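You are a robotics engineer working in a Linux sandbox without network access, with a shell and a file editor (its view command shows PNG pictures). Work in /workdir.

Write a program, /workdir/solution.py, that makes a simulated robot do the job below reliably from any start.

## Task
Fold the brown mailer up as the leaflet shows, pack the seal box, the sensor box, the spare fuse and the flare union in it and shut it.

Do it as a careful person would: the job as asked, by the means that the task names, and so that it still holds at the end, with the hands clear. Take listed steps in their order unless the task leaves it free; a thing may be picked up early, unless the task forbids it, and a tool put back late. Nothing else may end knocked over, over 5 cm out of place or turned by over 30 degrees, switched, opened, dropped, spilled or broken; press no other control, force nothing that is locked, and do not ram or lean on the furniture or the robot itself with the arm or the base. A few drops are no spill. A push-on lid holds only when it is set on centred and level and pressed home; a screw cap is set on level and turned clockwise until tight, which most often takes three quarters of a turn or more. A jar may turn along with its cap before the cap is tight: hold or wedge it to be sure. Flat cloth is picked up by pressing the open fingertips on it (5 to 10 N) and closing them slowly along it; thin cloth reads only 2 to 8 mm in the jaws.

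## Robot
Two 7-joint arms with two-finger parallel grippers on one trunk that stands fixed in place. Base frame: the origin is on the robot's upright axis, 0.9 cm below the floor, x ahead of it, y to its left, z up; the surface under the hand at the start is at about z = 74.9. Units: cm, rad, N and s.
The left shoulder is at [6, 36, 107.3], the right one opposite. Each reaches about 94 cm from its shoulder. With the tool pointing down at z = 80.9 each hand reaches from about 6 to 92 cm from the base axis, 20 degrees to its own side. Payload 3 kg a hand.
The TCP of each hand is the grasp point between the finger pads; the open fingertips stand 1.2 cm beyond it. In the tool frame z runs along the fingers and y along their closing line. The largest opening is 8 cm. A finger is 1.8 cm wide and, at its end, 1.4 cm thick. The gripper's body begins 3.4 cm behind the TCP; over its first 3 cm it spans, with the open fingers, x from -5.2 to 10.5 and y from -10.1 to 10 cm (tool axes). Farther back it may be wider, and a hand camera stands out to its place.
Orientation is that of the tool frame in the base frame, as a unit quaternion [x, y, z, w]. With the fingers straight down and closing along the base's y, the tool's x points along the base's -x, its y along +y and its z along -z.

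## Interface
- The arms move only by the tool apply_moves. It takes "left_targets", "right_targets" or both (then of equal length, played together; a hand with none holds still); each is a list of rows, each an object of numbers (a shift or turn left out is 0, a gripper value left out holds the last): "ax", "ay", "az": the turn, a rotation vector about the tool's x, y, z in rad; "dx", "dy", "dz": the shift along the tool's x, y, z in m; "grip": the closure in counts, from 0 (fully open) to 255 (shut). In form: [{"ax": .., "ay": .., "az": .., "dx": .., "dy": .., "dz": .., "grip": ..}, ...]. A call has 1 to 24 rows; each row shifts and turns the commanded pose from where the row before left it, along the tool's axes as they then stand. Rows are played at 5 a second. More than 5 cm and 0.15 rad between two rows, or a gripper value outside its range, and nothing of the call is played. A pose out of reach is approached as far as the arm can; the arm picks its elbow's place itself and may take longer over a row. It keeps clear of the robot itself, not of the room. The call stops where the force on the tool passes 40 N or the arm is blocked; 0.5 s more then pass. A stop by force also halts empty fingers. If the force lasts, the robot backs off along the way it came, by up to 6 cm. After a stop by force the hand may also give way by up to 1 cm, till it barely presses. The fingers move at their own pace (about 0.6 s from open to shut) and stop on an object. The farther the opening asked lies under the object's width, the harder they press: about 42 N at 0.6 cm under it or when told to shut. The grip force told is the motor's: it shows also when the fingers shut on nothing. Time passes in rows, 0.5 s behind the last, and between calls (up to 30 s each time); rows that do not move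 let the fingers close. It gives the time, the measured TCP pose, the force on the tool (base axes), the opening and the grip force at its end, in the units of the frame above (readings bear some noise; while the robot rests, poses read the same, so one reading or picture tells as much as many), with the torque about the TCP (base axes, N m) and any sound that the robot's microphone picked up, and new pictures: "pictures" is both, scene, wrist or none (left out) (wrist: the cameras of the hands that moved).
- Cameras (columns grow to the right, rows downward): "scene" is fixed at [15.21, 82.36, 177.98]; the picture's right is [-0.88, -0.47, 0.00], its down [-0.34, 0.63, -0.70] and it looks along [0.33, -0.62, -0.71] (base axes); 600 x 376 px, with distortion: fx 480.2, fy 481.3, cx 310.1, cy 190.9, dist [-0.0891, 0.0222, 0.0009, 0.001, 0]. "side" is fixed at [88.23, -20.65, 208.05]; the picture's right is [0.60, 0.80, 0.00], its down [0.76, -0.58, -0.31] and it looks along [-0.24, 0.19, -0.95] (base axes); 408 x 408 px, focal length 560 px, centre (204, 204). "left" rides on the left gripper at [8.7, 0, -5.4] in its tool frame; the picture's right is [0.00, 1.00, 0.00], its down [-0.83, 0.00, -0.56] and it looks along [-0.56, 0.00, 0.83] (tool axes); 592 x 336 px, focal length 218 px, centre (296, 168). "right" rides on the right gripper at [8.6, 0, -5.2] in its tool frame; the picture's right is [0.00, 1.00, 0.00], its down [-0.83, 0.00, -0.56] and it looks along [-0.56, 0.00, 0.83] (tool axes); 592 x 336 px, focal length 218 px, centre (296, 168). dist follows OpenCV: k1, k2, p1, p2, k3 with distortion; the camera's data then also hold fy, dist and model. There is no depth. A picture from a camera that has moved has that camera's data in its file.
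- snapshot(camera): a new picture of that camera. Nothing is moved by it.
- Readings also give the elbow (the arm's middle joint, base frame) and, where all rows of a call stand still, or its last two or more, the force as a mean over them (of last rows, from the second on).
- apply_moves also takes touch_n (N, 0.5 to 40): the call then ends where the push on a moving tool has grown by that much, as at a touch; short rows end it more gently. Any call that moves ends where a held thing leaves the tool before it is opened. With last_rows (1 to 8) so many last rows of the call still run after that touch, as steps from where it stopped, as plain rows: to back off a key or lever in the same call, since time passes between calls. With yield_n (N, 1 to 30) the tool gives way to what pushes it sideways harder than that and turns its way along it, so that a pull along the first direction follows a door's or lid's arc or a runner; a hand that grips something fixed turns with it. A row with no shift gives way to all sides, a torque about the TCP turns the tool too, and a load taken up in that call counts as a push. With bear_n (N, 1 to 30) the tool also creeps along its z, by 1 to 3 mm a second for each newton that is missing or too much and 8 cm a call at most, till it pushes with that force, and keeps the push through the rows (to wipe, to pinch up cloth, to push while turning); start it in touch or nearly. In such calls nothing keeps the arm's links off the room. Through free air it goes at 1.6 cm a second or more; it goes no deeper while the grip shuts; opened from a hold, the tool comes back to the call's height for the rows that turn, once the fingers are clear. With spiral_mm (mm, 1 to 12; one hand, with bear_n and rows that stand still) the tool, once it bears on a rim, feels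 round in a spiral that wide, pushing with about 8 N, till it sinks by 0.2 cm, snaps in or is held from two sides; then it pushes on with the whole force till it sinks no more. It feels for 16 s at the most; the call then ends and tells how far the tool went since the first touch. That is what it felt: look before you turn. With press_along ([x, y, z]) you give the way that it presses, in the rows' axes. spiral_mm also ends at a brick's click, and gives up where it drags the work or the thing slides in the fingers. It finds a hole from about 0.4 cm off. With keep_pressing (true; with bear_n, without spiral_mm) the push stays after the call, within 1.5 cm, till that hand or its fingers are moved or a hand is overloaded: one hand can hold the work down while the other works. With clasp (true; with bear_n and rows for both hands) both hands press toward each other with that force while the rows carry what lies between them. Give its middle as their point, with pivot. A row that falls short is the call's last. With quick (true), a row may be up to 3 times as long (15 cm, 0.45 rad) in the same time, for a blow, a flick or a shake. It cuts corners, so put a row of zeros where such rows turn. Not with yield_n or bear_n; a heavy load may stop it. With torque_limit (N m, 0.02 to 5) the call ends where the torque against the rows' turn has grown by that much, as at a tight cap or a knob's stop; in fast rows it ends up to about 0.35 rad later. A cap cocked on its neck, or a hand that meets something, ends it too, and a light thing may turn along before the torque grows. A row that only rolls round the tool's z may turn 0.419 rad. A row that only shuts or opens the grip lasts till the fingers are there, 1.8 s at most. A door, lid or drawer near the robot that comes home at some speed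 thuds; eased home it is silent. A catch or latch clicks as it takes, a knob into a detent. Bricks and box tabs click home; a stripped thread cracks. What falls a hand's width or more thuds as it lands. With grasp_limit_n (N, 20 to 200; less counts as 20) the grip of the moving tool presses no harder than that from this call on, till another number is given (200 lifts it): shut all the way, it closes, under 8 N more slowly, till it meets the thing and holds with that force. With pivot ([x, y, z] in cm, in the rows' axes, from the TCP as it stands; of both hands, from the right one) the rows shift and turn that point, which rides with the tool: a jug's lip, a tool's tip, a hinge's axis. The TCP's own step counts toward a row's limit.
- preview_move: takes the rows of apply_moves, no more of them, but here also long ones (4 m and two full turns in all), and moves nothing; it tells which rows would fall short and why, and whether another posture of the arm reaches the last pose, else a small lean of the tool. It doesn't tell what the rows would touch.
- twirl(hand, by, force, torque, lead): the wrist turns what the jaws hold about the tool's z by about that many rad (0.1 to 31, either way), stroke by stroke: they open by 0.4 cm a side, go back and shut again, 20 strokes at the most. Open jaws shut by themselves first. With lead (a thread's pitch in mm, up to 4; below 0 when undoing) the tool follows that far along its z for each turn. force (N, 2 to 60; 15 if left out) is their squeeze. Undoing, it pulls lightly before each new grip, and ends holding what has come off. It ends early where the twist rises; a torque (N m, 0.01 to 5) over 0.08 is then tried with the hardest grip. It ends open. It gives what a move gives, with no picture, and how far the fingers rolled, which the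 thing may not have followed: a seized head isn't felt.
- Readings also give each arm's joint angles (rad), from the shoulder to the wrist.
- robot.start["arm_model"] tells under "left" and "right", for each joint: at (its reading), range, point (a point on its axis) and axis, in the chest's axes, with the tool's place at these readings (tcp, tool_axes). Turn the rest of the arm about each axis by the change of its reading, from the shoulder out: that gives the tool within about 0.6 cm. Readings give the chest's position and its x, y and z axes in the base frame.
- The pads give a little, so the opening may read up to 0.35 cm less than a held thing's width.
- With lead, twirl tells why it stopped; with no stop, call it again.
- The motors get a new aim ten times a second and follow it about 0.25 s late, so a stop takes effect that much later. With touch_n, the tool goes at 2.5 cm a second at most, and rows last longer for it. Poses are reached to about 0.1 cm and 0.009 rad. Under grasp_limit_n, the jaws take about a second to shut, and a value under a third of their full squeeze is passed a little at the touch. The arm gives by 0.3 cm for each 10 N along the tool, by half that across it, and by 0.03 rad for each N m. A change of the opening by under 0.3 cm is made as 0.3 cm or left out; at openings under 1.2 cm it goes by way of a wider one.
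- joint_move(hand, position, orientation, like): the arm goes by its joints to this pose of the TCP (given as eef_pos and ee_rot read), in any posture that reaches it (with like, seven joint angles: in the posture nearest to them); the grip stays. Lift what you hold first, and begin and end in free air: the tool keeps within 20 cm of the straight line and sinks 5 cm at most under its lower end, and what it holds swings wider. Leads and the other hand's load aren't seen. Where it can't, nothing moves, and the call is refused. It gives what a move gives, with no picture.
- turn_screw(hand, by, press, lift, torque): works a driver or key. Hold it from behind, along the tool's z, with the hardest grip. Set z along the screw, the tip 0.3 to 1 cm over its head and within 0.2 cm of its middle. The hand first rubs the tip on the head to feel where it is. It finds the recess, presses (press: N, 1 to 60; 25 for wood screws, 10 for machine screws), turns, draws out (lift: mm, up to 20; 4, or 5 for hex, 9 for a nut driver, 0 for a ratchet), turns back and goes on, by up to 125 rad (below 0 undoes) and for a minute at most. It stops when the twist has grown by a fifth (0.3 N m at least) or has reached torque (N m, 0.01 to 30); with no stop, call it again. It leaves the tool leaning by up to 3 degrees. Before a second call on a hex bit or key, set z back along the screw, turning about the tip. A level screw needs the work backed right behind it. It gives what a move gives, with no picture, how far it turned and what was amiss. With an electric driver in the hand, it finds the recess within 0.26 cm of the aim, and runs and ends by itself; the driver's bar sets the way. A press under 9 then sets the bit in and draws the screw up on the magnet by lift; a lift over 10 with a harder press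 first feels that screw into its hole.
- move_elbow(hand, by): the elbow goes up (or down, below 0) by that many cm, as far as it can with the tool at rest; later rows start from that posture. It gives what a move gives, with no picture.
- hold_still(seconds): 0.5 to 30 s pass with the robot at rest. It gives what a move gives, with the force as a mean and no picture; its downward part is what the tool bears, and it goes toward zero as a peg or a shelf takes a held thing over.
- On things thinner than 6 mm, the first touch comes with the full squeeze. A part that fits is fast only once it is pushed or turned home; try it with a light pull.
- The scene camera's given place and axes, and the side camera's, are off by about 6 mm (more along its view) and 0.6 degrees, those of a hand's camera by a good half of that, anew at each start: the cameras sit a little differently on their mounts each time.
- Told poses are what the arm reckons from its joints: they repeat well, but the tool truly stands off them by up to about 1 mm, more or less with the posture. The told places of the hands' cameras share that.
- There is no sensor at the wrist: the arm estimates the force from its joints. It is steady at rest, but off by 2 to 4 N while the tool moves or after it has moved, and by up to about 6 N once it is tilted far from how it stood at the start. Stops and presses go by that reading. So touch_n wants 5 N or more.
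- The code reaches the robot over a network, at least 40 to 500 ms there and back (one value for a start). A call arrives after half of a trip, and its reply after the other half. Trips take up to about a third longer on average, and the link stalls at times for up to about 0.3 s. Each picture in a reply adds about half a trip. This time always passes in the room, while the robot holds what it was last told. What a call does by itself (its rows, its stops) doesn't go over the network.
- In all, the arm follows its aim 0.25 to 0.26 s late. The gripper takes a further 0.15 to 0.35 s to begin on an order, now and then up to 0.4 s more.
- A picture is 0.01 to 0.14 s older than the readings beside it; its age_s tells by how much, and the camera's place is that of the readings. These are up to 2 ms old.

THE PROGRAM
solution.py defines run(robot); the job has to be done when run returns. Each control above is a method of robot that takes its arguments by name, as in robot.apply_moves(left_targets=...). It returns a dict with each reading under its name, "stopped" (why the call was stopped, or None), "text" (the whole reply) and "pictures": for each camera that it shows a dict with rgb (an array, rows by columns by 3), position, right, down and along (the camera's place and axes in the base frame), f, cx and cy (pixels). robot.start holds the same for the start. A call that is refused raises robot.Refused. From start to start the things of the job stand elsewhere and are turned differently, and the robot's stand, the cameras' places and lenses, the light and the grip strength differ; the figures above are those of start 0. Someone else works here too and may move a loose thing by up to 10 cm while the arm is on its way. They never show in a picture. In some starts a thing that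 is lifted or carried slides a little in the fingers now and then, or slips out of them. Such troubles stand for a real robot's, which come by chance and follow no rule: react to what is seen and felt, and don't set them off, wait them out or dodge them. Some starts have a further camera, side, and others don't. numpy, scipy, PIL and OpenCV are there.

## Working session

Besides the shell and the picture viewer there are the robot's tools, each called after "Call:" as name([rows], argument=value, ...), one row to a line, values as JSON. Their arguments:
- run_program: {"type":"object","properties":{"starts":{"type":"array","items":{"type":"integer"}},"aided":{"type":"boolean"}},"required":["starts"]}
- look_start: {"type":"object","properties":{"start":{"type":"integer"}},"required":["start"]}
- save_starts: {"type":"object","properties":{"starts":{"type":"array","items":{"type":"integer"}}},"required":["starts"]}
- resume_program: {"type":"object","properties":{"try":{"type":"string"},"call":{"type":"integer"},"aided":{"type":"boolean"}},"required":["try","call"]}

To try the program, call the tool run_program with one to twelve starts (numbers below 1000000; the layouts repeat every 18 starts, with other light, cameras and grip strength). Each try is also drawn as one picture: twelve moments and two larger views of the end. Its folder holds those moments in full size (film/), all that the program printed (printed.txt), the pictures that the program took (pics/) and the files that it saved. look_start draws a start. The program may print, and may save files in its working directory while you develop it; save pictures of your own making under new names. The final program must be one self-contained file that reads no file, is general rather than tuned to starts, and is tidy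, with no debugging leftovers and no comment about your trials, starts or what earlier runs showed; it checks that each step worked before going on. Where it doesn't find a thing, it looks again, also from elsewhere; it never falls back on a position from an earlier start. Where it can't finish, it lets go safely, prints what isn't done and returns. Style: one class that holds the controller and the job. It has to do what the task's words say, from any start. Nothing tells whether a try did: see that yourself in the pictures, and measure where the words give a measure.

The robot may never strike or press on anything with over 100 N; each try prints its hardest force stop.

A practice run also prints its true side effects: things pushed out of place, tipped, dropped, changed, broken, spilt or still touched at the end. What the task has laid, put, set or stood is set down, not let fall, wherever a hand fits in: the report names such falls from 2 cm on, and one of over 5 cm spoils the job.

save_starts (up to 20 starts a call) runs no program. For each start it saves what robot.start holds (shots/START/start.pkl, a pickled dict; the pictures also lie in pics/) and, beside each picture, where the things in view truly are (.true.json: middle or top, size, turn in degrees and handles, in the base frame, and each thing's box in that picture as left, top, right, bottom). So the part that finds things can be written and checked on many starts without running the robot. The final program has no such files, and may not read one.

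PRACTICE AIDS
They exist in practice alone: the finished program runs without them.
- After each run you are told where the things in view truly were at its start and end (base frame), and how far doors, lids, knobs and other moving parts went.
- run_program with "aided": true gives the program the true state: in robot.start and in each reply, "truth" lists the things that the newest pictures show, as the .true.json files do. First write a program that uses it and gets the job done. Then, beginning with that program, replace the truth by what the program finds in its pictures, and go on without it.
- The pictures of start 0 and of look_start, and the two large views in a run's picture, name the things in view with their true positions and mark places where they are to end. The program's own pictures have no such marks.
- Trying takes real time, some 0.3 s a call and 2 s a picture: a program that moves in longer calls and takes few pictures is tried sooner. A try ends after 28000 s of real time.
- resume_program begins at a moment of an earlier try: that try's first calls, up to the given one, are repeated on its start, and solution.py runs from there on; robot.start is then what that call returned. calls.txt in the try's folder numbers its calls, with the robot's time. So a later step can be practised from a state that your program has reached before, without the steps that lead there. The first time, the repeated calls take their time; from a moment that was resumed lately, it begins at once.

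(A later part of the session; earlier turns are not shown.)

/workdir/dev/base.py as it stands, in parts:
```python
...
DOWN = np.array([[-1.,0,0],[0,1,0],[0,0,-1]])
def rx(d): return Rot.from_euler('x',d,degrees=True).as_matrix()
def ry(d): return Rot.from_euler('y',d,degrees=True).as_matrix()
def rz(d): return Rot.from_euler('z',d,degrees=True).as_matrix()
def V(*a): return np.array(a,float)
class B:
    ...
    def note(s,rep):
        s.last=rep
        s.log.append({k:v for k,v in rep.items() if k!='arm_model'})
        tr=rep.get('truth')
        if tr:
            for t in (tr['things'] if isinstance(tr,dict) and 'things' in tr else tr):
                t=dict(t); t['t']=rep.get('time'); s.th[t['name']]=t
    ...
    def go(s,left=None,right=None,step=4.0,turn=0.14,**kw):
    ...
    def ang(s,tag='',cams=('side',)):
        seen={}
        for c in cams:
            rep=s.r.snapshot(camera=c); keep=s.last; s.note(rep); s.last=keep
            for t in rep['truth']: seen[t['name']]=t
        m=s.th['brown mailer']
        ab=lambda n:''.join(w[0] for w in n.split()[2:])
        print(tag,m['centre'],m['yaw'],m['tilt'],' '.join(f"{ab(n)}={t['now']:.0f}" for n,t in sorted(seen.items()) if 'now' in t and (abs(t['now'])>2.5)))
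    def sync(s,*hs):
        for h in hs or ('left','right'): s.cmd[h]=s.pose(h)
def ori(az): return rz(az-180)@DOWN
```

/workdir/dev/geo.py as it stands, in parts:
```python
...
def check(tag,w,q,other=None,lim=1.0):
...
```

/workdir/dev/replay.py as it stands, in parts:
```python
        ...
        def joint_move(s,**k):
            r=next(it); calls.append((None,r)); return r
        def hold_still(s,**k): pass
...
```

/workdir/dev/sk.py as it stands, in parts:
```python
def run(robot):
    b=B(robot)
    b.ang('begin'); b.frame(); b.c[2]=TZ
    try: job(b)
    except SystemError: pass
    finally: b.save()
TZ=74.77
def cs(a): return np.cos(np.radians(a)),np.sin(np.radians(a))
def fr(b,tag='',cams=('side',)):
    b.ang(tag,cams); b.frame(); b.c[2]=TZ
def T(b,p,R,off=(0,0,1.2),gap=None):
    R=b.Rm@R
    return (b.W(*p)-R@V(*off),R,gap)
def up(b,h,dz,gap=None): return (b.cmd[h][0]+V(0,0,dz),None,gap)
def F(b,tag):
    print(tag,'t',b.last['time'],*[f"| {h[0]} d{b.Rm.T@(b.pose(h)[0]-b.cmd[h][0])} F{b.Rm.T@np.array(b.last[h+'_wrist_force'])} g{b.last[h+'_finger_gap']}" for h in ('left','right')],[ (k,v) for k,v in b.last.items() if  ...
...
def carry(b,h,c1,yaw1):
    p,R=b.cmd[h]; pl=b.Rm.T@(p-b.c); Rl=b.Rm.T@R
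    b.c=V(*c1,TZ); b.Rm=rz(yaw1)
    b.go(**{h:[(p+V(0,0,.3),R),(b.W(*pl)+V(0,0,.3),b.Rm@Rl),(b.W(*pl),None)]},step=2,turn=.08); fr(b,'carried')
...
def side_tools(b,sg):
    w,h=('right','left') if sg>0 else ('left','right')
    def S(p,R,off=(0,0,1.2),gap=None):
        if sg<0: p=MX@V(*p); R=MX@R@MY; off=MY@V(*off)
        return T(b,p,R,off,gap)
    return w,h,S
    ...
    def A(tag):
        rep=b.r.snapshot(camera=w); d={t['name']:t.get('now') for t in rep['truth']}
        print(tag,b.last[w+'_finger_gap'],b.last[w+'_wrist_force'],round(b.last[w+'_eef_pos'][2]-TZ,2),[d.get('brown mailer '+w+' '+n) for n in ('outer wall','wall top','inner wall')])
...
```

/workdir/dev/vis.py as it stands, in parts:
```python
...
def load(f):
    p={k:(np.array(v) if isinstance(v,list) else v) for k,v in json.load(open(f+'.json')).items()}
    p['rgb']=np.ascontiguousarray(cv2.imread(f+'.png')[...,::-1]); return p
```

Call:
resume_program(try="024_start3", call=135, aided=true)

```text
start 3: the program ran to its end; ended at 395 s after 84 calls; force stops 0; side effects: kit mailer front is still touched; picture: runs/032_start3/film.png
truly, at the start (base frame, cm): brown mailer middle [54.8, 4.7, 74.9], turned -79.0 degrees; seal box middle [71.0, 32.1, 75.7], turned 94.0 degrees; brown mailer inside top [55.2, 4.8, 75.1], turned -79.0 degrees; sensor box middle [61.3, 31.8, 75.7], turned 139.0 degrees; spare fuse middle [48.9, -26.6, 76.0], turned 58.0 degrees; flare union middle [68.4, -32.4, 75.7], turned 119.0 degrees; brown mailer left wall top middle [51.8, 20.5, 74.9], turned to 0.0 degrees (shut 90.0, open 0.0); brown mailer right inner wall middle [58.3, -14.2, 74.9], turned to 0.0 degrees (shut 90.0, open 0.0); brown mailer left inner wall middle [51.2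, 23.7, 74.9], turned to 0.0 degrees (shut 90.0, open 0.0); brown mailer left outer wall middle [52.4, 17.3, 74.9], turned to -0.0 degrees (shut 90.0, open 0.0); brown mailer right wall top middle [57.7, -11.1, 74.9], turned to 0.0 degrees (shut 90.0, open 0.0); brown mailer left front ear middle [44.2, 15.0, 74.9], turned to -0.0 degrees (shut 90.0, open 0.0); brown mailer right outer wall middle [57.1, -7.8, 74.9], turned to -0.0 degrees (shut 90.0, open 0.0); brown mailer right front ear middle [48.7, -8.6, 74.9], turned to -0.0 degrees (shut 90.0, open 0.0); brown mailer left back ear middle [60.9, 18.1, 74.9], turned to 0.0 degrees (shut 90.0, open 0.0); brown mailer right back ear middle [65.3, -5.5, 74.9], turned to 0.0 degrees (shut 90.0, open 0.0)
truly, at the end (base frame, cm): brown mailer middle [57.1, 2.0, 74.9], turned -90.0 degrees; seal box middle [71.0, 32.1, 75.7], turned 94.0 degrees; brown mailer inside top [57.5, 2.0, 75.1], turned -90.0 degrees; sensor box middle [60.9, 30.8, 75.7], turned 146.0 degrees; spare fuse middle [48.8, -26.9, 76.0], turned 59.0 degrees; flare union middle [68.4, -32.4, 75.7], turned 119.0 degrees; brown mailer right inner wall middle [57.1, -7.2, 78.0], turned to 92.7 degrees (shut 90.0, open 0.0); brown mailer right wall top middle [57.1, -7.5, 80.9], turned to 86.6 degrees (shut 90.0, open 0.0); brown mailer right outer wall middle [57.1, -7.9, 77.9], turned to 89.5 degrees (shut 90.0, open 0.0); brown mailer front wall middle [51.4, 2.0, 77.9], turned to 90.1 degrees (shut 90.0, open 0.0); brown mailer right back ear middle [60.2, -7.5, 77.8], turned to 89.5 degrees (shut 90.0, open 0.0); brown mailer left lid wing middle [62.6, 12.9, 86.4], turned to 0.2 degrees (shut 90.0, open 0.0); brown mailer back wall middle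 [62.7, 2.0, 77.9], turned to 90.1 degrees (shut 90.0, open 0.0); brown mailer right lid wing middle [62.6, -8.9, 86.4], turned to 0.0 degrees (shut 90.0, open 0.0); brown mailer left wall top middle [57.0, 11.5, 80.8], turned to 88.7 degrees (shut 90.0, open 0.0); brown mailer lid middle [62.6, 2.0, 86.3], turned to 0.9 degrees (shut 90.0, open 0.0)
truly, parts that move: brown mailer left wall top turns from 90 (shut) to 0 (open) degrees: 0 at the start, 0 to 99.4 on the way, 88.7 at the end; brown mailer right inner wall turns from 90 (shut) to 0 (open) degrees: 0 at the start, 0 to 109.6 on the way, 92.7 at the end; brown mailer left inner wall turns from 90 (shut) to 0 (open) degrees: 0 at the start, 0 to 110.3 on the way, 90.6 at the end; brown mailer left outer wall turns from 90 (shut) to 0 (open) degrees: -0 at the start, -0 to 90.5 on the way, 89.5 at the end; brown mailer right wall top turns from 90 (shut) to 0 (open) degrees: 0 at the start, 0 to 99.3 on the way, 86.6 at the end; brown mailer left front ear turns from 90 (shut) to 0 (open) degrees: -0 at the start, -35 to 149.6 on the way, 89.5 at the end; brown mailer right outer wall turns from 90 (shut) to 0 (open) degrees: -0 at the start, -0 to 90.4 on the way, 89.5 at the end; brown mailer right front ear turns from 90 (shut) to 0 (open) degrees: -0 at the start, -0 to 90.1 on the way, 89.5 at the end
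begin [57.1, 2.2, 74.9] -90.0 0 bw=90 fw=90 lfe=-35 rfe=90 riw=37 row=90 rwt=99
STOP stopped in row 7 (right hand): the held thing left the tool; the commanded pose is now the measured one
sq 1.88 [-0.3, 2.3, 4.3] 3.52 [90.2, 82.0, 83.4]
sq 0.93 [-1.0, -2.1, 0.5] 3.55 [90.0, 70.5, 109.5]
press 0.93 [-4.1, -2.5, 18.0] 3.54 [90.3, 71.3, 108.8]
   >> 269.4 ['heard: click, click']
press 0.94 [-5.4, -4.0, 25.5] 3.42 [90.3, 80.6, 99.7]
loose 1.27 [-1.1, -0.6, 0.3] 3.39 [90.0, 80.8, 98.4]
press 1.36 [-1.2, -3.2, 17.4] 3.06 [90.4, 87.7, 92.8]
up 1.27 [-0.4, -0.2, -1.8] 3.43 [89.6, 87.0, 92.7]
locked [57.0, 2.0, 74.9] -90.0 0 bw=90 fw=90 lbe=-26 lfe=-35 rwt=87
home right [ 0.19 -0.22  0.03  2.46  0.01  0.9   0.21]
park left [-1.18  0.65  1.44  2.14 -0.77  1.05  0.67]
free [57.0, 2.0, 74.9] -90.0 0 lbe=-26 lfe=-35 rwt=87
pinch t 297.8 | l d[ 0.03 -0.    0.  ] F[-2.4 -0.2  0.6] g2.98 | r d[ 0.17  0.16 -0.15] F[-1.1  0.4 -0.7] g0.29 []
be155 t 311.8 | l d[0.06 0.09 0.  ] F[-2.  -0.9 -1.2] g8.0 | r d[ 0.15  0.15 -0.14] F[-0.2  0.1 -0.9] g0.29 []
be155 [57.1, 2.0, 74.9] -90.0 0 bw=90 fw=90 lbe=155 lfe=-35 rfe=90 riw=93 row=90 rwt=87
rel [57.1, 2.0, 74.9] -90.0 0 bw=90 fw=90 lbe=92 lfe=-35 row=90 rwt=87
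fe t 335.9 | l d[0.05 0.08 0.06] F[-3.2  0.   0.4] g8.0 | r d[ 0.14  0.11 -0.16] F[ 0.1 -1.2 -1.2] g0.29 []
fe [57.0, 2.0, 74.9] -90.0 0 bw=90 fw=90 lbe=92 lfe=149 row=90 rwt=87
rel [57.0, 2.0, 74.9] -90.0 0 fw=90 lbe=92 lfe=89 riw=93 row=90 rwt=87
up [57.1, 2.0, 75.0] -90.0 0 fw=90 lbe=92 lfe=90 liw=6 low=90 lwt=7 riw=93 row=90 rwt=87
45 [57.1, 2.0, 74.9] -90.0 0 fw=90 lbe=92 lfe=90 liw=12 low=90 lwt=54 riw=93 row=90 rwt=87
90 t 369.7 | l d[-0.03  0.09  0.13] F[-0.5 -0.2  2.2] g4.59 | r d[ 0.19  0.14 -0.14] F[-0.1  1.3 -1.6] g0.29 []
90 [57.1, 2.0, 74.9] -90.0 0 fw=90 lbe=92 lfe=90 liw=10 low=90 lwt=81 riw=93 row=90 rwt=87
120 [57.1, 2.0, 74.9] -90.0 0 bw=90 fw=90 lbe=92 lfe=90 liw=18 low=90 lwt=99 riw=93 row=90 rwt=87
135 [57.1, 2.0, 74.9] -90.0 0 bw=90 fw=90 lfe=90 liw=36 low=90 lwt=99 riw=93 row=90 rwt=87
sq 0.92 [-0.9, 4.5, 9.8] 3.71 [90.2, 69.9, 110.1]
press 0.93 [-4.5, 4.3, 20.8] 3.7 [90.3, 71.0, 109.1]
   >> 383.7 ['heard: click, click']
press 0.94 [-5.6, 5.4, 28.3] 3.58 [90.4, 80.0, 100.3]
loose 1.24 [0.0, 1.7, 0.0] 3.58 [89.6, 80.3, 98.9]
press 1.24 [-1.1, 2.1, 15.0] 3.07 [90.0, 89.8, 90.6]
up 1.24 [-1.7, 1.8, -0.3] 3.63 [89.5, 88.7, 90.6]
locked [57.1, 2.0, 74.9] -90.0 0 bw=90 fw=90 low=90 lwt=89 rbe=90 riw=93 row=90 rwt=87
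```

```bash
cd /workdir
cat > dev/plan.py <<'EOF'
class Arm:
    def __init__(s,start,h):
        m=start['arm_model'][h]; C=np.array(start['chest axes']).T; o=np.array(start['chest position'])
        s.at=np.array(m['at']); s.lo,s.hi=np.array(m['range']).T; s.P=np.array(m['point'])@C.T+o; s.A=np.array(m['axis'])@C.T
        s.A/=np.linalg.norm(s.A,axis=1)[:,None]
        s.K=np.cross(np.eye(3),s.A[:,None]); s.K2=s.K@s.K; s.t=C@m['tcp']+o; s.R=C@np.array(m['tool_axes']).T; s.sg=1 if h=='right' else -1
    def fk(s,q):
        d=(q-s.at)[:,None,None]; H=np.eye(3)+np.sin(d)*s.K+(1-np.cos(d))*s.K2
        R=np.eye(3); t=np.zeros(3); P=np.empty((7,3)); A=np.empty((7,3))
        for i in range(7):
            P[i]=R@s.P[i]+t; A[i]=R@s.A[i]; R=R@H[i]; t=P[i]-R@s.P[i]
        t=R@s.t+t
        return t,R@s.R,P,np.vstack([np.cross(A,t-P).T/30,A.T])
    def ik(s,q,p,R,n=40):
        for i in range(n):
            t,Q,P,J=s.fk(q); e=np.r_[(p-t)/30,Rot.from_matrix(R@Q.T).as_rotvec()]; m=np.linalg.norm(e)
            if m<4e-3: break
            q=np.clip(q+J.T@np.linalg.solve(J@J.T+1e-3*np.eye(6),e*min(1,.12/m)),s.lo,s.hi)
        return q,m,J,P
    def follow(s,q,ways):
        p,R=s.fk(q)[:2]; out=[]
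        for w in ways:
            p1=p if w[0] is None else w[0]; R1=R if w[1] is None else w[1]; rv=Rot.from_matrix(R.T@R1).as_rotvec()
            n=int(max(np.linalg.norm(p1-p)/4,np.linalg.norm(rv)/.14))+1
            for u in np.arange(1,n+1)/n:
                q,m,J,P=s.ik(q,p+(p1-p)*u,R@Rot.from_rotvec(rv*u).as_matrix(),8)
                out.append((q,m,np.linalg.svd(J,compute_uv=False)[-1],P))
            p,R=p1,R1
        return out
PARKS={}
def parks(arm,p,R):
    out=[]
    for q in ([0.9,0.3,-0.6,2.15,0.2,.9,.3],[0.2,0.1,0.1,2.15,0,.85,.3],[-.7,.3,.95,2.15,-.3,.85,.45],[-1.05,.5,1.3,2.14,-.55,.95,.6],[-1.19,0.71,1.46,2.14,-0.82,1.08,0.70],[-1.21,0.94,1.55,2.12,-1.02,1.25,0.81],[-1.2,1.2,1.6,2.1,-1.2,1.4,0.85],[-1.15,1.45,1.65,2.1,-1.4,1.55,0.85]):
        out.append(arm.ik(V(*q),p,R)[0])
    return out
def rate(arm,q,ways):
    o=arm.follow(q,ways); Q=np.array([a[0] for a in o]); mg=np.minimum(Q-arm.lo,arm.hi-Q).min(0); sv=min(a[2] for a in o); miss=max(a[1] for a in o)
    low=min(a[3][3:,2].min() for a in o)-74.8
    return min(mg.min()/.3,sv/.25,(low-8)/8)-20*miss,f'mg {mg.min():.2f}(j{mg.argmin()+1}) sv {sv:.2f} miss {miss:.3f} low {low:.0f}',Q
def enter(b,h,ways):
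    arm=b.arms[h]; p=V(58,-30*arm.sg,TZ+26)
    b.go(**{h:(p,DOWN)})
    c=[(rate(arm,q,ways),q) for q in parks(arm,p,DOWN)]; (sc,txt,_),q=max(c,key=lambda a:a[0][0]); print('enter',h,q,txt)
    rep=b.r.joint_move(hand=h,position=p.tolist(),orientation=[0,1,0,0],like=q.tolist()); b.note(rep); b.sync(h)
EOF
cat > dev/lid.py <<'EOF'
def wing_path(S):
    R=ry(65)@ori(0); g=4.5; f=lambda x,y,z=10.7,gap=g:S((x,y,z),R,(-.9,g/2,1.2),gap)
    return dict(come=[f(20,8.6,18),f(16,8.6),f(13.1,8.6)],stroke=[f(13.1,7),f(12.5,5),f(11.1,3.4),f(8.8,2.7),f(6,3.1)],leave=[f(8.8,2.7),f(14,2.7),f(20,2.7,18)])
def tuck_path(S):
    def f(th,ps,gap=None,out=0):
        c,s=cs(ps); H=rx(th); return S(V(0,5.67+10.95*s,6.05+10.95*c)+H@V(6.3+.87*out,0,3.1+.5*out),H@ry(60)@ori(0),(0,0,0),gap)
    return dict(come=[f(0,0,7,10),f(0,0,7)],turn=[f(92*u,10*u) for u in np.linspace(0,1,13)],back=[f(92-37*u,10-10*u) for u in np.linspace(0,1,6)],leave=[f(55,0,5,10)])
def brace_path(S):
    R=ry(-37)@ori(180); f=lambda x,z:S((x,0,z),R,(-.3,0,1.2),7)
    return dict(come=[f(-18,16),f(-10,8),f(-10,6.6)],press=[f(-10,5.45)],leave=[f(-10,7.5),f(-18,16)])
def shut_path(S,X=0):
    g=6.3
    def f(ph,t,tilt,a=3.4):
        c,s=cs(ph); c2,s2=cs(ph+t)
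        return S((X,5.67-10.95*s-a*s2+.15*c2,6.05+10.95*c+a*c2+.15*s2),rx(-tilt)@ori(0),(0,g/2,1.2),g)
    def k(ph,r,tilt):
        c,s=cs(ph); return S((X,5.67-r*s+.15*c,6.05+r*c+.15*s),rx(-tilt)@ori(0),(0,-g/2,1.2),g)
    return dict(come=[S((12,6,27),ori(0),gap=g),S((X,7,24),rx(-18)@ori(0),(0,g/2,1.2)),f(-18,60,18)],lean=[f(ph,np.interp(ph,[-10,15],[62,75]),18) for ph in range(-10,46,5)],
        fold=[f(45+2*u,75+33*u,18-2*u) for u in np.linspace(0,1,6)],enter=[f(ph,108,63-ph) for ph in (52,57,62,66,69)],slide=[k(69,7.3,-3)],down=[k(ph,7.3,0) for ph in (74,79,84,88,91,94)],leave=[k(85,7.3,0),S((X,-3,16),ori(0))])
def allw(P): return sum(P.values(),[])
def hold_mid(b,sg,x=-1.3):
    w,h,S=side_tools(b,sg); R=ry(-15)@ori(180)
    return dict(come=[S((-20,-9,14),R,(0,0,0),3),S((x,-9,11),R,(0,0,0),3),S((x,-5.8,9),R,(0,0,0),3),S((x,-5.67,4.9),R,(0,0,0),3)])
EOF
cat > dev/t1.py <<'EOF'
from geo import *
import pickle, arm as A0
exec(open('sk.py').read()); exec(open('plan.py').read()); exec(open('lid.py').read())
st=pickle.load(open('../shots/3/start.pkl','rb')); print([k for k in st if 'chest' in k])
class b: c=V(57,2,TZ); Rm=rz(-90); W=staticmethod(lambda *p:b.c+b.Rm@V(*p))
arms={h:Arm(st,h) for h in ('left','right')}
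w,h,S=side_tools(b,1)
import time
for n,P,hh in (('wing',wing_path(S),w),('tuck',tuck_path(S),w),('brace',brace_path(S),h),('shut',shut_path(S),w),('hold',hold_mid(b,1),h)):
    t=time.time()
    for q in parks(arms[hh],V(58,-30*arms[hh].sg,TZ+26),DOWN):
        r=rate(arms[hh],q,allw(P)); print(n,q[:3],round(r[0],2),r[1])
    print(time.time()-t)
Q=dict(fw=90,bw=90,**{s+k:90 for s in 'rl' for k in ('fe','be','ow','wt','iw')})
b.c=V(0,0,0); b.Rm=np.eye(3)
hold=hold_mid(b,1)['come']
for x in hold: check('hold',x,{**Q,'llw':96})
P=wing_path(S)
for x,a in zip(P['come']+P['stroke'],(0,0,0,0,25,55,90,135)): check('wing',x,{**Q,'rlw':a},hold[-1])
Q.update(rlw=96,llw=96); br=brace_path(S)['come'][-1]
P=tuck_path(S)
for x,u in list(zip(P['turn'],np.linspace(0,1,13)))[::3]: check('tuck',(x[0],x[1],.3),{**Q,'tf':102*u,'l':-10*u},br)
P=shut_path(S)
for x,(l,t) in zip(P['come']+[P['lean'][-1],P['fold'][-1],P['enter'][-1],P['slide'][0],P['down'][-2]],[(0,55)]*3+[(45,75),(47,108),(69,108),(69,103),(90,90)]): check('shut',x,{**Q,'tf':t,'l':l},br); check('   br',br,{**Q,'tf':t,'l':l})
EOF
cd dev && python t1.py
```

```text
['chest position', 'chest axes']
wing [ 0.84  0.   -0.72] 0.74 mg 0.73(j4) sv 0.31 miss 0.004 low 15
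wing [0.1  0.   0.01] 0.76 mg 0.73(j4) sv 0.34 miss 0.003 low 15
wing [-0.93  0.01  1.05] 0.74 mg 0.46(j2) sv 0.21 miss 0.004 low 15
wing [-1.41  0.39  1.58] -0.15 mg 0.00(j2) sv 0.29 miss 0.008 low 15
wing [-1.37  0.68  1.63] -0.25 mg 0.00(j2) sv 0.40 miss 0.012 low 15
wing [-1.34  0.92  1.68] -0.26 mg 0.00(j2) sv 0.40 miss 0.013 low 15
wing [-1.3   1.15  1.74] -0.26 mg 0.00(j2) sv 0.40 miss 0.013 low 15
wing [-1.25  1.37  1.81] -0.26 mg 0.00(j2) sv 0.40 miss 0.013 low 15
0.12650203704833984
tuck [ 0.84  0.   -0.72] -7.16 mg 0.00(j5) sv 0.30 miss 0.358 low 16
tuck [0.1  0.   0.01] -14.84 mg 0.00(j7) sv 0.32 miss 0.742 low 17
tuck [-0.93  0.01  1.05] -5.14 mg 0.00(j2) sv 0.23 miss 0.257 low 19
tuck [-1.41  0.39  1.58] -2.26 mg 0.00(j6) sv 0.09 miss 0.113 low 9
tuck [-1.37  0.68  1.63] -6.73 mg 0.00(j2) sv 0.13 miss 0.336 low 16
tuck [-1.34  0.92  1.68] -6.73 mg 0.00(j2) sv 0.17 miss 0.337 low 16
tuck [-1.3   1.15  1.74] -6.73 mg 0.00(j2) sv 0.17 miss 0.337 low 16
tuck [-1.25  1.37  1.81] -6.73 mg 0.00(j2) sv 0.17 miss 0.337 low 16
0.1996138095855713
brace [ 0.84  0.   -0.72] 0.74 mg 0.65(j4) sv 0.30 miss 0.002 low 14
brace [0.1  0.   0.01] 0.73 mg 0.65(j4) sv 0.33 miss 0.002 low 14
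brace [-0.93  0.    1.05] 0.69 mg 0.64(j4) sv 0.22 miss 0.004 low 14
brace [-1.41  0.39  1.59] 0.72 mg 0.48(j2) sv 0.29 miss 0.003 low 14
brace [-1.38  0.68  1.63] 0.72 mg 0.27(j2) sv 0.39 miss 0.002 low 14
brace [-1.34  0.92  1.68] 0.29 mg 0.10(j2) sv 0.42 miss 0.002 low 14
brace [-1.3   1.15  1.74] -0.07 mg 0.00(j2) sv 0.45 miss 0.004 low 14
brace [-1.25  1.37  1.81] -0.07 mg 0.00(j2) sv 0.45 miss 0.004 low 14
0.08350586891174316
shut [ 0.84  0.   -0.72] 0.5 mg 0.74(j4) sv 0.14 miss 0.004 low 17
shut [0.1  0.   0.01] 0.51 mg 0.75(j4) sv 0.14 miss 0.004 low 17
shut [-0.93  0.01  1.05] 0.48 mg 0.63(j2) sv 0.14 miss 0.004 low 17
shut [-1.41  0.39  1.58] 0.49 mg 0.55(j2) sv 0.14 miss 0.003 low 17
shut [-1.37  0.68  1.63] 0.49 mg 0.48(j2) sv 0.14 miss 0.003 low 17
shut [-1.34  0.92  1.68] 0.49 mg 0.41(j2) sv 0.14 miss 0.004 low 17
shut [-1.3   1.15  1.74] 0.49 mg 0.28(j2) sv 0.14 miss 0.004 low 17
shut [-1.25  1.37  1.81] 0.43 mg 0.15(j2) sv 0.14 miss 0.003 low 17
0.16426968574523926
hold [ 0.84  0.   -0.72] 0.75 mg 0.43(j4) sv 0.24 miss 0.003 low 14
hold [0.1  0.   0.01] 0.78 mg 0.43(j4) sv 0.27 miss 0.002 low 15
hold [-0.93  0.    1.05] 0.68 mg 0.42(j4) sv 0.19 miss 0.003 low 14
hold [-1.41  0.39  1.59] 0.75 mg 0.48(j4) sv 0.28 miss 0.003 low 14
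hold [-1.38  0.68  1.63] 0.76 mg 0.50(j4) sv 0.42 miss 0.003 low 15
hold [-1.34  0.92  1.68] 0.77 mg 0.34(j2) sv 0.47 miss 0.002 low 15
hold [-1.3   1.15  1.74] 0.48 mg 0.16(j2) sv 0.50 miss 0.002 low 15
hold [-1.25  1.37  1.81] -0.07 mg 0.00(j2) sv 0.52 miss 0.003 low 15
0.07525515556335449
hold [-20.  -9.  14.] 
hold [-1.3 -9.  11. ] 
hold [-1.3 -5.8  9. ] 
hold [-1.3  -5.67  4.9 ] body/l 1.0; body/llw 1.0
wing [21.47 10.85 17.69] 
wing [17.47 10.85 10.39] 
wing [14.57 10.85 10.39] 
wing [14.57  9.25 10.39] f+/rlw 0.0
wing [13.97  7.25 10.39] f+/rlw 0.0
wing [12.57  5.65 10.39] f+/rlw 0.0
wing [10.27  4.95 10.39] f+/rlw 0.0
wing [ 7.47  5.35 10.39] f+/rlw 0.0; body/rlw 0.9; sbox/l 0.9
tuck [ 6.3   5.67 20.1 ] f+/tf 0.0; f-/tf 0.0; body/tf 0.6
tuck [ 6.3   4.94 19.84] f+/tf 0.0; f-/tf 0.0; body/tf 0.6
tuck [ 6.3   4.39 19.11] f+/tf 0.0; f-/tf 0.0; body/tf 0.6
tuck [ 6.3   4.21 18.02] f+/tf 0.0; f+/rlw 0.6; f-/tf 0.0; body/tf 0.6
tuck [ 6.3   4.47 16.73] f+/tf 0.0; f+/rlw 0.0; f-/tf 0.0; body/tf 0.6; body/rbe 0.8; body/rlw 0.2; body/row 0.3; body/rwt 0.2; body/riw 0.3
shut [12.   6.  28.2] 
   br [-10.96   0.     7.38] f+/bw 1.0; f+/lbe 0.9; f+/llw 0.7; f+/low 0.4; f+/lwt 0.4; f+/liw 0.9; f-/lfe 0.9; f-/low 0.4; f-/lwt 0.4; f-/liw 0.9Traceback (most recent call last):
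  File "/workdir/dev/t1.py", line 24, in <module>
    for x,(l,t) in zip(P['come']+[P['lean'][-1],P['fold'][-1],P['enter'][-1],P['slide'][0],P['down'][-2]],[(0,55)]*3+[(45,75),(47,108),(69,108),(69,103),(90,90)]): check('shut',x,{**Q,'tf':t,'l':l},br); check('   br',br,{**Q,'tf':t,'l':l})
                                                                                                                                                                    ~~~~~^^^^^^^^^^^^^^^^^^^^^^^^^^^^^^^^
  File "/workdir/dev/geo.py", line 48, in check
    T=fold(q); H=world(w); out=[]
                 ~~~~~^^^
  File "/workdir/dev/geo.py", line 46, in world
    def world(w): return {n:w[0]+p@w[1].T for n,p in hand(w[2]).items()}
                                                     ~~~~^^^^^^
  File "/workdir/dev/geo.py", line 35, in hand
    p=boxpts(-.9,.9,0,1,-3.4,1.2,.25); p[:,1]=s*(gap/2+p[:,1]*np.interp(p[:,2],[-2.6,-.75],[2.6,1.4])); H[n]=p
                                                 ~~~^~
TypeError: unsupported operand type(s) for /: 'NoneType' and 'int'
```

```bash
cd /workdir/dev && python - <<'EOF'
s=open('lid.py').read()
a=s.index("def tuck_path"); e=s.index("def brace_path")
s=s[:a]+'''def tuck_path(S,TH=58,PS=35,TA=0,X=2):
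    def f(th,ps,gap=None,out=0):
        c,s=cs(ps); H=rx(th); return S(V(0,5.67+10.95*s,6.05+10.95*c)+H@V(X,0,3.0+out),H@ry(TA)@ori(0),(0,0,0),gap)
    return dict(come=[S((20,4,27),ori(0),gap=7),f(0,0,7,6),f(0,0,7)],turn=[f(TH*u,PS*u) for u in np.linspace(0,1,13)],back=[f(TH+(42-TH)*u,PS+(12-PS)*u) for u in np.linspace(0,1,6)],leave=[f(42,12,5,6)])
'''+s[e:]
s=s.replace("(0,g/2,1.2)),f(-18,60,18)]","(0,g/2,1.2),g),f(-30,55,18)]").replace("S((X,7,24)","S((X,8,24)").replace("range(-10,46,5)","range(-25,46,5)").replace("[-10,15],[62,75]","[-25,15],[58,72]").replace("75+33*u","72+36*u")
open('lid.py','w').write(s)
s=open('t1.py').read()
a=s.index("for n,P,hh in"); e=s.index("Q=dict(")
s=s[:a]+'''for n,P,hh in [((th,ps,ta),tuck_path(S,th,ps,ta),w) for th,ps in ((58,35),(68,25),(48,45)) for ta in (0,15,30)]+[('shut',shut_path(S),w)]:
    r=max((rate(arms[hh],q,allw(P))[:2]+(i,) for i,q in enumerate(parks(arms[hh],V(58,-30*arms[hh].sg,TZ+26),DOWN)))); print(n,r)
'''+s[e:]
s=s.replace("'tf':102*u,'l':-10*u","'tf':93*u,'l':-35*u").replace("for x in hold: check","if 0: check").replace("(0,0,0,0,25,55,90,135)","()").replace("c=V(57,2,TZ)","c=V(54,2,TZ)")
open('t1.py','w').write(s)
EOF
python t1.py
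```

```text
['chest position', 'chest axes']
(58, 35, 0) (np.float64(1.5729010148263258), 'mg 0.58(j2) sv 0.41 miss 0.004 low 22', 5)
(58, 35, 15) (np.float64(1.242959631560989), 'mg 0.39(j5) sv 0.34 miss 0.003 low 22', 4)
(58, 35, 30) (np.float64(0.4635026895446843), 'mg 0.16(j5) sv 0.34 miss 0.004 low 21', 5)
(68, 25, 0) (np.float64(1.574671633095578), 'mg 0.52(j5) sv 0.39 miss 0.000 low 21', 4)
(68, 25, 15) (np.float64(0.8249728673674737), 'mg 0.25(j5) sv 0.22 miss 0.000 low 21', 3)
(68, 25, 30) (np.float64(-2.073370375214637), 'mg 0.00(j5) sv 0.34 miss 0.104 low 20', 5)
(48, 45, 0) (np.float64(1.5729010148263258), 'mg 0.58(j2) sv 0.41 miss 0.004 low 22', 5)
(48, 45, 15) (np.float64(1.4701370432494507), 'mg 0.46(j2) sv 0.41 miss 0.004 low 22', 5)
(48, 45, 30) (np.float64(0.9855164399060166), 'mg 0.32(j2) sv 0.33 miss 0.004 low 22', 5)
shut (np.float64(0.7004524544049799), 'mg 0.29(j2) sv 0.19 miss 0.004 low 17', 6)
tuck [ 2.    5.67 20.  ] f+/tf 0.0; f-/tf 0.0
tuck [ 2.    6.58 19.78] f+/tf 0.0; f-/tf 0.0
tuck [ 2.    7.51 19.12] f+/tf 0.0; f-/tf 0.0
tuck [ 2.    8.45 18.05] f+/tf 0.0; f-/tf 0.0
tuck [ 2.    9.41 16.61] f+/tf 0.0; f-/tf 0.0
shut [12.   6.  28.2] 
   br [-10.96   0.     7.38] f+/bw 1.0; f+/lbe 0.9; f+/llw 0.7; f+/low 0.4; f+/lwt 0.4; f+/liw 0.9; f-/lfe 0.9; f-/low 0.4; f-/lwt 0.4; f-/liw 0.9
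shut [-0.   11.37 24.17] 
   br [-10.96   0.     7.38] f+/bw 1.0; f+/lbe 0.9; f+/llw 0.7; f+/low 0.4; f+/lwt 0.4; f+/liw 0.9; f-/lfe 0.9; f-/low 0.4; f-/lwt 0.4; f-/liw 0.9
shut [-0.   13.21 18.85] 
   br [-10.96   0.     7.38] f+/bw 1.0; f+/lbe 0.9; f+/llw 0.7; f+/low 0.4; f+/lwt 0.4; f+/liw 0.9; f-/lfe 0.9; f-/low 0.4; f-/lwt 0.4; f-/liw 0.9
shut [-0.   -1.8  12.55] f+/tf 0.2; f-/l 0.0
   br [-10.96   0.     7.38] f+/bw 1.0; f+/l 0.8; f+/lbe 0.9; f+/llw 0.7; f+/low 0.4; f+/lwt 0.4; f+/liw 0.9; f-/lfe 0.9; f-/low 0.4; f-/lwt 0.4; f-/liw 0.9
shut [-0.   -0.55 10.79] f+/l 0.6; f+/tf 0.0; f-/l 0.0
   br [-10.96   0.     7.38] f+/bw 1.0; f+/l 0.8; f+/lbe 0.9; f+/llw 0.7; f+/low 0.4; f+/lwt 0.4; f+/liw 0.9; f-/lfe 0.9; f-/low 0.4; f-/lwt 0.4; f-/liw 0.9
shut [-0.   -1.87  8.11] f+/fw 0.5; f+/l 0.6; f+/tf 0.0; f-/l 0.0
   br [-10.96   0.     7.38] f+/bw 1.0; f+/l 0.8; f+/lbe 0.9; f+/llw 0.7; f+/low 0.4; f+/lwt 0.4; f+/liw 0.9; f-/lfe 0.9; f-/llw 0.9; f-/low 0.4; f-/lwt 0.4; f-/liw 0.9
shut [ 0.   -4.3   9.84] f-/l 0.0
   br [-10.96   0.     7.38] f+/bw 1.0; f+/l 0.8; f+/lbe 0.9; f+/llw 0.7; f+/low 0.4; f+/lwt 0.4; f+/liw 0.9; f-/lfe 0.9; f-/llw 0.9; f-/low 0.4; f-/lwt 0.4; f-/liw 0.9
shut [ 0.   -4.78  7.27] f-/l 0.0
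   br [-10.96   0.     7.38] f+/bw 1.0; f+/lbe 0.9; f+/low 0.4; f+/lwt 0.4; f+/liw 0.9; f-/lfe 0.9; f-/low 0.4; f-/lwt 0.4; f-/liw 0.9
```

```bash
cd /workdir/dev && python - <<'EOF'
s=open('lid.py').read()
s=s.replace("S((X,8,24),rx(-18)@ori(0)","S((X,8,24),ori(0)").replace("f(-30,55,18)","f(-30,55,0)").replace("[58,72]),18)","[58,72]),np.interp(ph,[10,45],[0,9]))").replace("18-2*u","9+7*u")
s=s.replace("TH=58,PS=35","TH=65,PS=30")
s+='''
def wing(b,sg):
    w,h,S=side_tools(b,sg); go=lambda ws,**k:b.go(**{w:ws},**k); P=wing_path(S)
    enter(b,w,allw(P)); go(P['come'],step=3)
    for x in P['stroke']:
        go(x,step=.6); b.ang('wing',(w,'side'))
    go([(None,None,0)]*5); F(b,'sq'); b.ang('sq',(w,'side'))
    go([(None,None,4.5)]); go(P['leave'],step=2); fr(b,'wing rel',(w,'side'))
def let_go(b,sg,x):
    w,h,S=side_tools(b,sg); b.go(**{h:(None,None,3)}); b.go(**{h:hold_mid(b,sg,x)['come'][::-1]},step=2.5)
def take(b,sg,x):
    w,h,S=side_tools(b,sg); P=hold_mid(b,sg,x); enter(b,h,allw(P)); b.go(**{h:P['come']},step=2.5); b.go(**{h:(None,None,0)}); F(b,'pinch')
def brace(b):
    w,h,S=side_tools(b,1); P=brace_path(S); enter(b,h,allw(P)); b.go(left=P['come'],step=2.5); b.go(left=P['press'],step=.25); F(b,'brace'); fr(b,'braced',('side','left'))
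def tuck(b):
    w,h,S=side_tools(b,1); go=lambda ws,**k:b.go(**{w:ws},**k); P=tuck_path(S)
    enter(b,w,allw(P)); go(P['come'],step=3); go((None,None,0)); F(b,'pinch')
    go(P['turn'][:7],turn=.07); F(b,'half'); b.ang('half',(w,'scene'))
    go(P['turn'][7:],turn=.07); F(b,'full'); b.ang('full',(w,'scene')); b.r.hold_still(seconds=8)
    go(P['back'],turn=.07); go((None,None,5)); go(P['leave']); fr(b,'tuck rel',(w,'scene','side'))
def shut(b):
    w,h,S=side_tools(b,1); go=lambda ws,**k:b.go(**{w:ws},**k); P=shut_path(S)
    enter(b,w,allw(P)); go(P['come'],step=3)
    for n,ws in [('lean1',P['lean'][:9]),('lean2',P['lean'][9:12]),('lean3',P['lean'][12:])]+[(n,P[n]) for n in ('fold','enter','slide','down')]:
        go(ws,step=.6); F(b,n); b.ang(n,(w,'scene'))
    b.r.hold_still(seconds=5); go(P['leave']); b.ang('shut',(w,'scene','side'))
    b.go(left=brace_path(S)['leave']); b.r.hold_still(seconds=10); b.ang('shut',(w,'scene','side'))
'''
open('lid.py','w').write(s)
s=open('base.py').read()
s=s.replace("    b.ang('begin')","    if 'arm_model' in robot.start: b.arms={h:Arm(robot.start,h) for h in ('left','right')}\n    else: print('no arm model')\n    b.ang('begin')")
open('base.py','w').write(s)
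EOF
cat > e11.py <<'EOF'
def job(b):
    let_go(b,-1,-6.6); take(b,-1,-1.3); carry(b,'right',(54,2),-90); b.go(right=up(b,'right',-.45))
    wing(b,-1); let_go(b,-1,-1.3); fr(b)
    take(b,1,-1.3); b.go(left=up(b,'left',-.45)); wing(b,1); let_go(b,1,-1.3); fr(b)
    brace(b); tuck(b); shut(b)
EOF
cd ..; cat dev/base.py dev/sk.py dev/plan.py dev/lid.py dev/e11.py > solution.py
```

```text
(no output)
```

Call:
resume_program(try="032_start3", call=219, aided=true)

```text
start 3: the program crashed; ended at 400 s after 3 calls; force stops 0; side effects: none; picture: runs/033_start3/film.png
truly, at the start (base frame, cm): brown mailer middle [54.8, 4.7, 74.9], turned -79.0 degrees; seal box middle [71.0, 32.1, 75.7], turned 94.0 degrees; brown mailer inside top [55.2, 4.8, 75.1], turned -79.0 degrees; sensor box middle [61.3, 31.8, 75.7], turned 139.0 degrees; spare fuse middle [48.9, -26.6, 76.0], turned 58.0 degrees; flare union middle [68.4, -32.4, 75.7], turned 119.0 degrees; brown mailer left wall top middle [51.8, 20.5, 74.9], turned to 0.0 degrees (shut 90.0, open 0.0); brown mailer right inner wall middle [58.3, -14.2, 74.9], turned to 0.0 degrees (shut 90.0, open 0.0); brown mailer left inner wall middle [51.2, 23.7, 74.9], turned to 0.0 degrees (shut 90.0, open 0.0); brown mailer left outer wall middle [52.4, 17.3, 74.9], turned to -0.0 degrees (shut 90.0, open 0.0); brown mailer right wall top middle [57.7, -11.1, 74.9], turned to 0.0 degrees (shut 90.0, open 0.0); brown mailer left front ear middle [44.2, 15.0, 74.9], turned to -0.0 degrees (shut 90.0, open 0.0); brown mailer right outer wall middle [57.1, -7.8, 74.9], turned to -0.0 degrees (shut 90.0, open 0.0); brown mailer right front ear middle [48.7, -8.6, 74.9], turned to -0.0 degrees (shut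 90.0, open 0.0); brown mailer left back ear middle [60.9, 18.1, 74.9], turned to 0.0 degrees (shut 90.0, open 0.0); brown mailer right back ear middle [65.3, -5.5, 74.9], turned to 0.0 degrees (shut 90.0, open 0.0)
truly, at the end (base frame, cm): brown mailer middle [57.1, 2.0, 74.9], turned -90.0 degrees; seal box middle [71.0, 32.1, 75.7], turned 94.0 degrees; brown mailer inside top [57.5, 2.0, 75.1], turned -90.0 degrees; sensor box middle [60.9, 30.8, 75.7], turned 146.0 degrees; spare fuse middle [48.8, -26.9, 76.0], turned 59.0 degrees; flare union middle [68.4, -32.4, 75.7], turned 119.0 degrees; brown mailer left lid wing middle [62.6, 12.9, 86.4], turned to 0.2 degrees (shut 90.0, open 0.0); brown mailer left wall top middle [57.0, 11.5, 80.8], turned to 88.7 degrees (shut 90.0, open 0.0); brown mailer right wall top middle [57.1, -7.5, 80.9], turned to 86.6 degrees (shut 90.0, open 0.0); brown mailer left outer wall middle [57.0, 11.8, 77.9], turned to 89.5 degrees (shut 90.0, open 0.0); brown mailer left inner wall middle [57.0, 11.1, 77.9], turned to 90.6 degrees (shut 90.0, open 0.0); brown mailer right lid wing middle [62.6, -8.9, 86.4], turned to 0.0 degrees (shut 90.0, open 0.0); brown mailer right outer wall middle [57.1, -7.9, 77.9], turned to 89.5 degrees (shut 90.0, open 0.0); brown mailer right inner wall middle [57.1, -7.2, 78.0], turned to 92.7 degrees (shut 90.0, open 0.0); brown mailer right back ear middle [60.2, -7.5, 77.7], turned to 89.5 degrees (shut 90.0, open 0.0); brown mailer lid middle [62.6, 2.0, 86.3], turned to 0.9 degrees (shut 90.0, open 0.0)
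truly, parts that move: brown mailer left wall top turns from 90 (shut) to 0 (open) degrees: 0 at the start, 0 to 99.4 on the way, 88.7 at the end; brown mailer right inner wall turns from 90 (shut) to 0 (open) degrees: 0 at the start, 0 to 109.6 on the way, 92.7 at the end; brown mailer left inner wall turns from 90 (shut) to 0 (open) degrees: 0 at the start, 0 to 110.3 on the way, 90.6 at the end; brown mailer left outer wall turns from 90 (shut) to 0 (open) degrees: -0 at the start, -0 to 90.5 on the way, 89.5 at the end; brown mailer right wall top turns from 90 (shut) to 0 (open) degrees: 0 at the start, 0 to 99.3 on the way, 86.6 at the end; brown mailer left front ear turns from 90 (shut) to 0 (open) degrees: -0 at the start, -35 to 149.6 on the way, 89.5 at the end; brown mailer right outer wall turns from 90 (shut) to 0 (open) degrees: -0 at the start, -0 to 90.4 on the way, 89.5 at the end; brown mailer right front ear turns from 90 (shut) to 0 (open) degrees: -0 at the start, -0 to 90.1 on the way, 89.5 at the end
begin [57.1, 2.0, 74.9] -90.0 0 bw=90 fw=90 lwt=89 rbe=90 rfe=90 riw=93 row=90 rwt=87
Traceback (most recent call last):
  File "solution.py", line 93, in run
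    try: job(b)
         ~~~^^^
  File "solution.py", line 350, in job
    let_go(b,-1,-6.6); take(b,-1,-1.3); carry(b,'right',(54,2),-90); b.go(right=up(b,'right',-.45))
                       ~~~~^^^^^^^^^^^
  File "solution.py", line 333, in take
    w,h,S=side_tools(b,sg); P=hold_mid(b,sg,x); enter(b,h,allw(P)); b.go(**{h:P['come']},step=2.5); b.go(**{h:(None,None,0)}); F(b,'pinch')
                                                ~~~~~^^^^^^^^^^^^^
  File "solution.py", line 295, in enter
    arm=b.arms[h]; p=V(58,-30*arm.sg,TZ+26)
        ^^^^^^
AttributeError: 'B' object has no attribute 'arms'
```

```bash
cd /workdir/dev && python - <<'EOF'
s=open('sk.py').read()
s=s.replace("    b.ang('begin')","    b.arms={h:Arm(robot.start,h) for h in ('left','right')}\n    b.ang('begin')")
open('sk.py','w').write(s)
EOF
cd ..; cat dev/base.py dev/sk.py dev/plan.py dev/lid.py dev/e11.py > solution.py; grep -n "b.arms=" solution.py
```

```text
92:    b.arms={h:Arm(robot.start,h) for h in ('left','right')}
```

Call:
resume_program(try="032_start3", call=219, aided=true)

```text
start 3: the program ran to its end; ended at 597 s after 128 calls; force stops 0; side effects: none; picture: runs/034_start3/film.png
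truly, at the start (base frame, cm): brown mailer middle [54.8, 4.7, 74.9], turned -79.0 degrees; seal box middle [71.0, 32.1, 75.7], turned 94.0 degrees; brown mailer inside top [55.2, 4.8, 75.1], turned -79.0 degrees; sensor box middle [61.3, 31.8, 75.7], turned 139.0 degrees; spare fuse middle [48.9, -26.6, 76.0], turned 58.0 degrees; flare union middle [68.4, -32.4, 75.7], turned 119.0 degrees; brown mailer left wall top middle [51.8, 20.5, 74.9], turned to 0.0 degrees (shut 90.0, open 0.0); brown mailer right inner wall middle [58.3, -14.2, 74.9], turned to 0.0 degrees (shut 90.0, open 0.0); brown mailer left inner wall middle [51.2, 23.7, 74.9], turned to 0.0 degrees (shut 90.0, open 0.0); brown mailer left outer wall middle [52.4, 17.3, 74.9], turned to -0.0 degrees (shut 90.0, open 0.0); brown mailer right wall top middle [57.7, -11.1, 74.9], turned to 0.0 degrees (shut 90.0, open 0.0); brown mailer left front ear middle [44.2, 15.0, 74.9], turned to -0.0 degrees (shut 90.0, open 0.0); brown mailer right outer wall middle [57.1, -7.8, 74.9], turned to -0.0 degrees (shut 90.0, open 0.0); brown mailer right front ear middle [48.7, -8.6, 74.9], turned to -0.0 degrees (shut 90.0, open 0.0); brown mailer left back ear middle [60.9, 18.1, 74.9], turned to 0.0 degrees (shut 90.0, open 0.0); brown mailer right back ear middle [65.3, -5.5, 74.9], turned to 0.0 degrees (shut 90.0, open 0.0)
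truly, at the end (base frame, cm): brown mailer middle [54.3, 1.8, 74.9], turned -89.0 degrees; seal box middle [71.0, 32.1, 75.7], turned 94.0 degrees; sensor box middle [60.9, 30.8, 75.7], turned 146.0 degrees; spare fuse middle [48.8, -26.9, 76.0], turned 59.0 degrees; flare union middle [68.4, -32.4, 75.7], turned 119.0 degrees; brown mailer lid middle [54.4, 1.8, 80.6], turned to 91.2 degrees (shut 90.0, open 0.0); brown mailer left wall top middle [54.2, 11.3, 80.8], turned to 88.7 degrees (shut 90.0, open 0.0); brown mailer front wall middle [48.6, 1.7, 77.9], turned to 89.3 degrees (shut 90.0, open 0.0); brown mailer tuck flap middle [48.9, 1.7, 77.8], turned to 88.3 degrees (shut 90.0, open 0.0); brown mailer right wall top middle [54.4, -7.7, 80.9], turned to 86.6 degrees (shut 90.0, open 0.0); brown mailer left lid wing middle [54.3, 10.3, 78.4], turned to 95.9 degrees (shut 90.0, open 0.0); brown mailer right lid wing middle [54.5, -6.7, 78.4], turned to 96.0 degrees (shut 90.0, open 0.0); brown mailer back wall middle [59.9, 1.8, 77.9], turned to 91.1 degrees (shut 90.0, open 0.0); brown mailer left outer wall middle [54.2, 11.6, 77.9], turned to 89.5 degrees (shut 90.0, open 0.0); brown mailer left inner wall middle [54.2, 10.9, 77.9], turned to 90.6 degrees (shut 90.0, open 0.0); brown mailer right inner wall middle [54.4, -7.4, 78.0], turned to 92.7 degrees (shut 90.0, open 0.0)
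truly, parts that move: brown mailer left wall top turns from 90 (shut) to 0 (open) degrees: 0 at the start, 0 to 88.7 on the way, 88.7 at the end; brown mailer right inner wall turns from 90 (shut) to 0 (open) degrees: 0 at the start, 0 to 92.7 on the way, 92.7 at the end; brown mailer left inner wall turns from 90 (shut) to 0 (open) degrees: 0 at the start, 0 to 90.6 on the way, 90.6 at the end; brown mailer left outer wall turns from 90 (shut) to 0 (open) degrees: -0 at the start, -0 to 89.8 on the way, 89.5 at the end; brown mailer right wall top turns from 90 (shut) to 0 (open) degrees: 0 at the start, 0 to 86.6 on the way, 86.6 at the end; brown mailer left front ear turns from 90 (shut) to 0 (open) degrees: -0 at the start, -0 to 89.5 on the way, 89.5 at the end; brown mailer right outer wall turns from 90 (shut) to 0 (open) degrees: -0 at the start, -0 to 89.5 on the way, 89.5 at the end; brown mailer right front ear turns from 90 (shut) to 0 (open) degrees: -0 at the start, -0 to -0 on the way, -0 at the end
) sv 0.39 miss 0.000 low 21
pinch t 520.2 | l d[-0.14  0.04  0.49] F[-2.4 -5.5 15.9] g6.97 | r d[ 0.02  0.04 -0.11] F[-0.  -0.8 -0.5] g0.29 []
half t 523.5 | l d[-0.12  0.12  0.45] F[-1.5 -3.2 13.9] g6.97 | r d[ 0.03 -0.05  0.14] F[-1.8 -3.4  2.4] g0.29 []
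half [54.4, 1.9, 74.9] -89.0 0 bw=86 fw=90 lbe=90 lfe=90 liw=91 llw=96 low=90 lwt=89 l=-7 rlw=96 tf=42
full t 527.4 | l d[-0.12  0.13  0.44] F[-1.4 -3.3 14.1] g6.97 | r d[-0.01  0.03  0.31] F[-1.2 -1.8  6.8] g0.29 []
full [54.4, 1.9, 74.9] -89.0 0 bw=85 fw=90 lbe=90 liw=91 llw=96 low=90 lwt=89 l=-21 rlw=96 rwt=87 tf=91
tuck rel [54.4, 1.9, 74.9] -89.0 0 bw=89 fw=90 lbe=90 lfe=90 liw=91 llw=96 low=90 lwt=89 l=-10 rlw=96 tf=53
enter right [-1.34  0.92  1.68  2.16 -0.96  1.3   0.77] mg 0.42(j2) sv 0.34 miss 0.003 low 17
lean1 t 558.4 | l d[-0.14  0.17  0.39] F[-0.9  -0.08 12.9 ] g6.97 | r d[0.06 0.12 0.07] F[0.32 0.99 1.  ] g6.28 []
lean1 [54.4, 1.9, 74.9] -89.0 0 bw=91 fw=90 liw=91 llw=96 low=90 lwt=89 l=18 rlw=96 rwt=87 tf=63
lean2 t 561.0 | l d[-0.14  0.17  0.39] F[-1.   -0.08 13.2 ] g6.97 | r d[-0.06  0.12  0.11] F[-1.09  0.52  1.1 ] g6.28 []
lean2 [54.4, 1.9, 74.9] -89.0 0 bw=91 fw=90 liw=91 llw=96 low=90 lwt=89 l=30 rlw=96 rwt=87 tf=68
lean3 t 563.6 | l d[-0.14  0.17  0.39] F[-1.   -0.08 13.  ] g6.97 | r d[-0.03  0.09  0.1 ] F[-0.59  0.31  2.8 ] g6.3 []
lean3 [54.4, 1.9, 74.9] -89.0 0 bw=91 fw=90 liw=91 llw=96 low=90 lwt=89 l=44 rlw=96 rwt=87 tf=72
fold t 566.2 | l d[-0.14  0.17  0.39] F[-0.28  1.01 11.7 ] g6.97 | r d[-0.11  0.11  0.47] F[ 0.22 -4.6   9.9 ] g6.38 []
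fold [54.4, 1.9, 74.9] -89.0 0 bw=90 fw=90 liw=91 llw=96 low=90 lwt=89 l=49 rlw=96 rwt=87 tf=105
enter t 569.2 | l d[-0.14  0.17  0.38] F[-0.38  0.91 11.8 ] g6.97 | r d[-0.1   0.09  0.31] F[-0.77 -3.79  5.3 ] g6.4 []
enter [54.5, 1.8, 74.9] -89.0 0 bw=89 fw=90 liw=91 llw=96 low=90 lwt=89 l=72 rlw=96 rwt=87 tf=106
slide t 571.6 | l d[-0.11  0.14  0.37] F[-0.42 -0.99 12.5 ] g6.99 | r d[0.04 0.16 0.04] F[-1.17  1.82 -0.8 ] g6.28 []
slide [54.3, 1.8, 74.9] -89.0 0 bw=91 fw=89 liw=91 llw=96 low=90 lwt=89 l=69 rlw=96 rwt=87 tf=103
down t 574.6 | l d[-0.12  0.14  0.37] F[-0.42 -0.99 12.5 ] g6.99 | r d[-0.09  0.16  0.2 ] F[0.1 0.1 4.3] g6.3 []
down [54.3, 1.8, 74.9] -89.0 0 bw=91 fw=89 liw=91 llw=96 low=90 lwt=89 l=91 riw=93 rlw=96 rwt=87 tf=88
shut [54.3, 1.8, 74.9] -89.0 0 bw=91 fw=89 liw=91 llw=96 low=90 lwt=89 l=91 riw=93 rlw=96 rwt=87 tf=88
shut [54.3, 1.8, 74.9] -89.0 0 bw=91 fw=89 liw=91 llw=96 low=90 lwt=89 l=91 riw=93 rlw=96 rwt=87 tf=88
```

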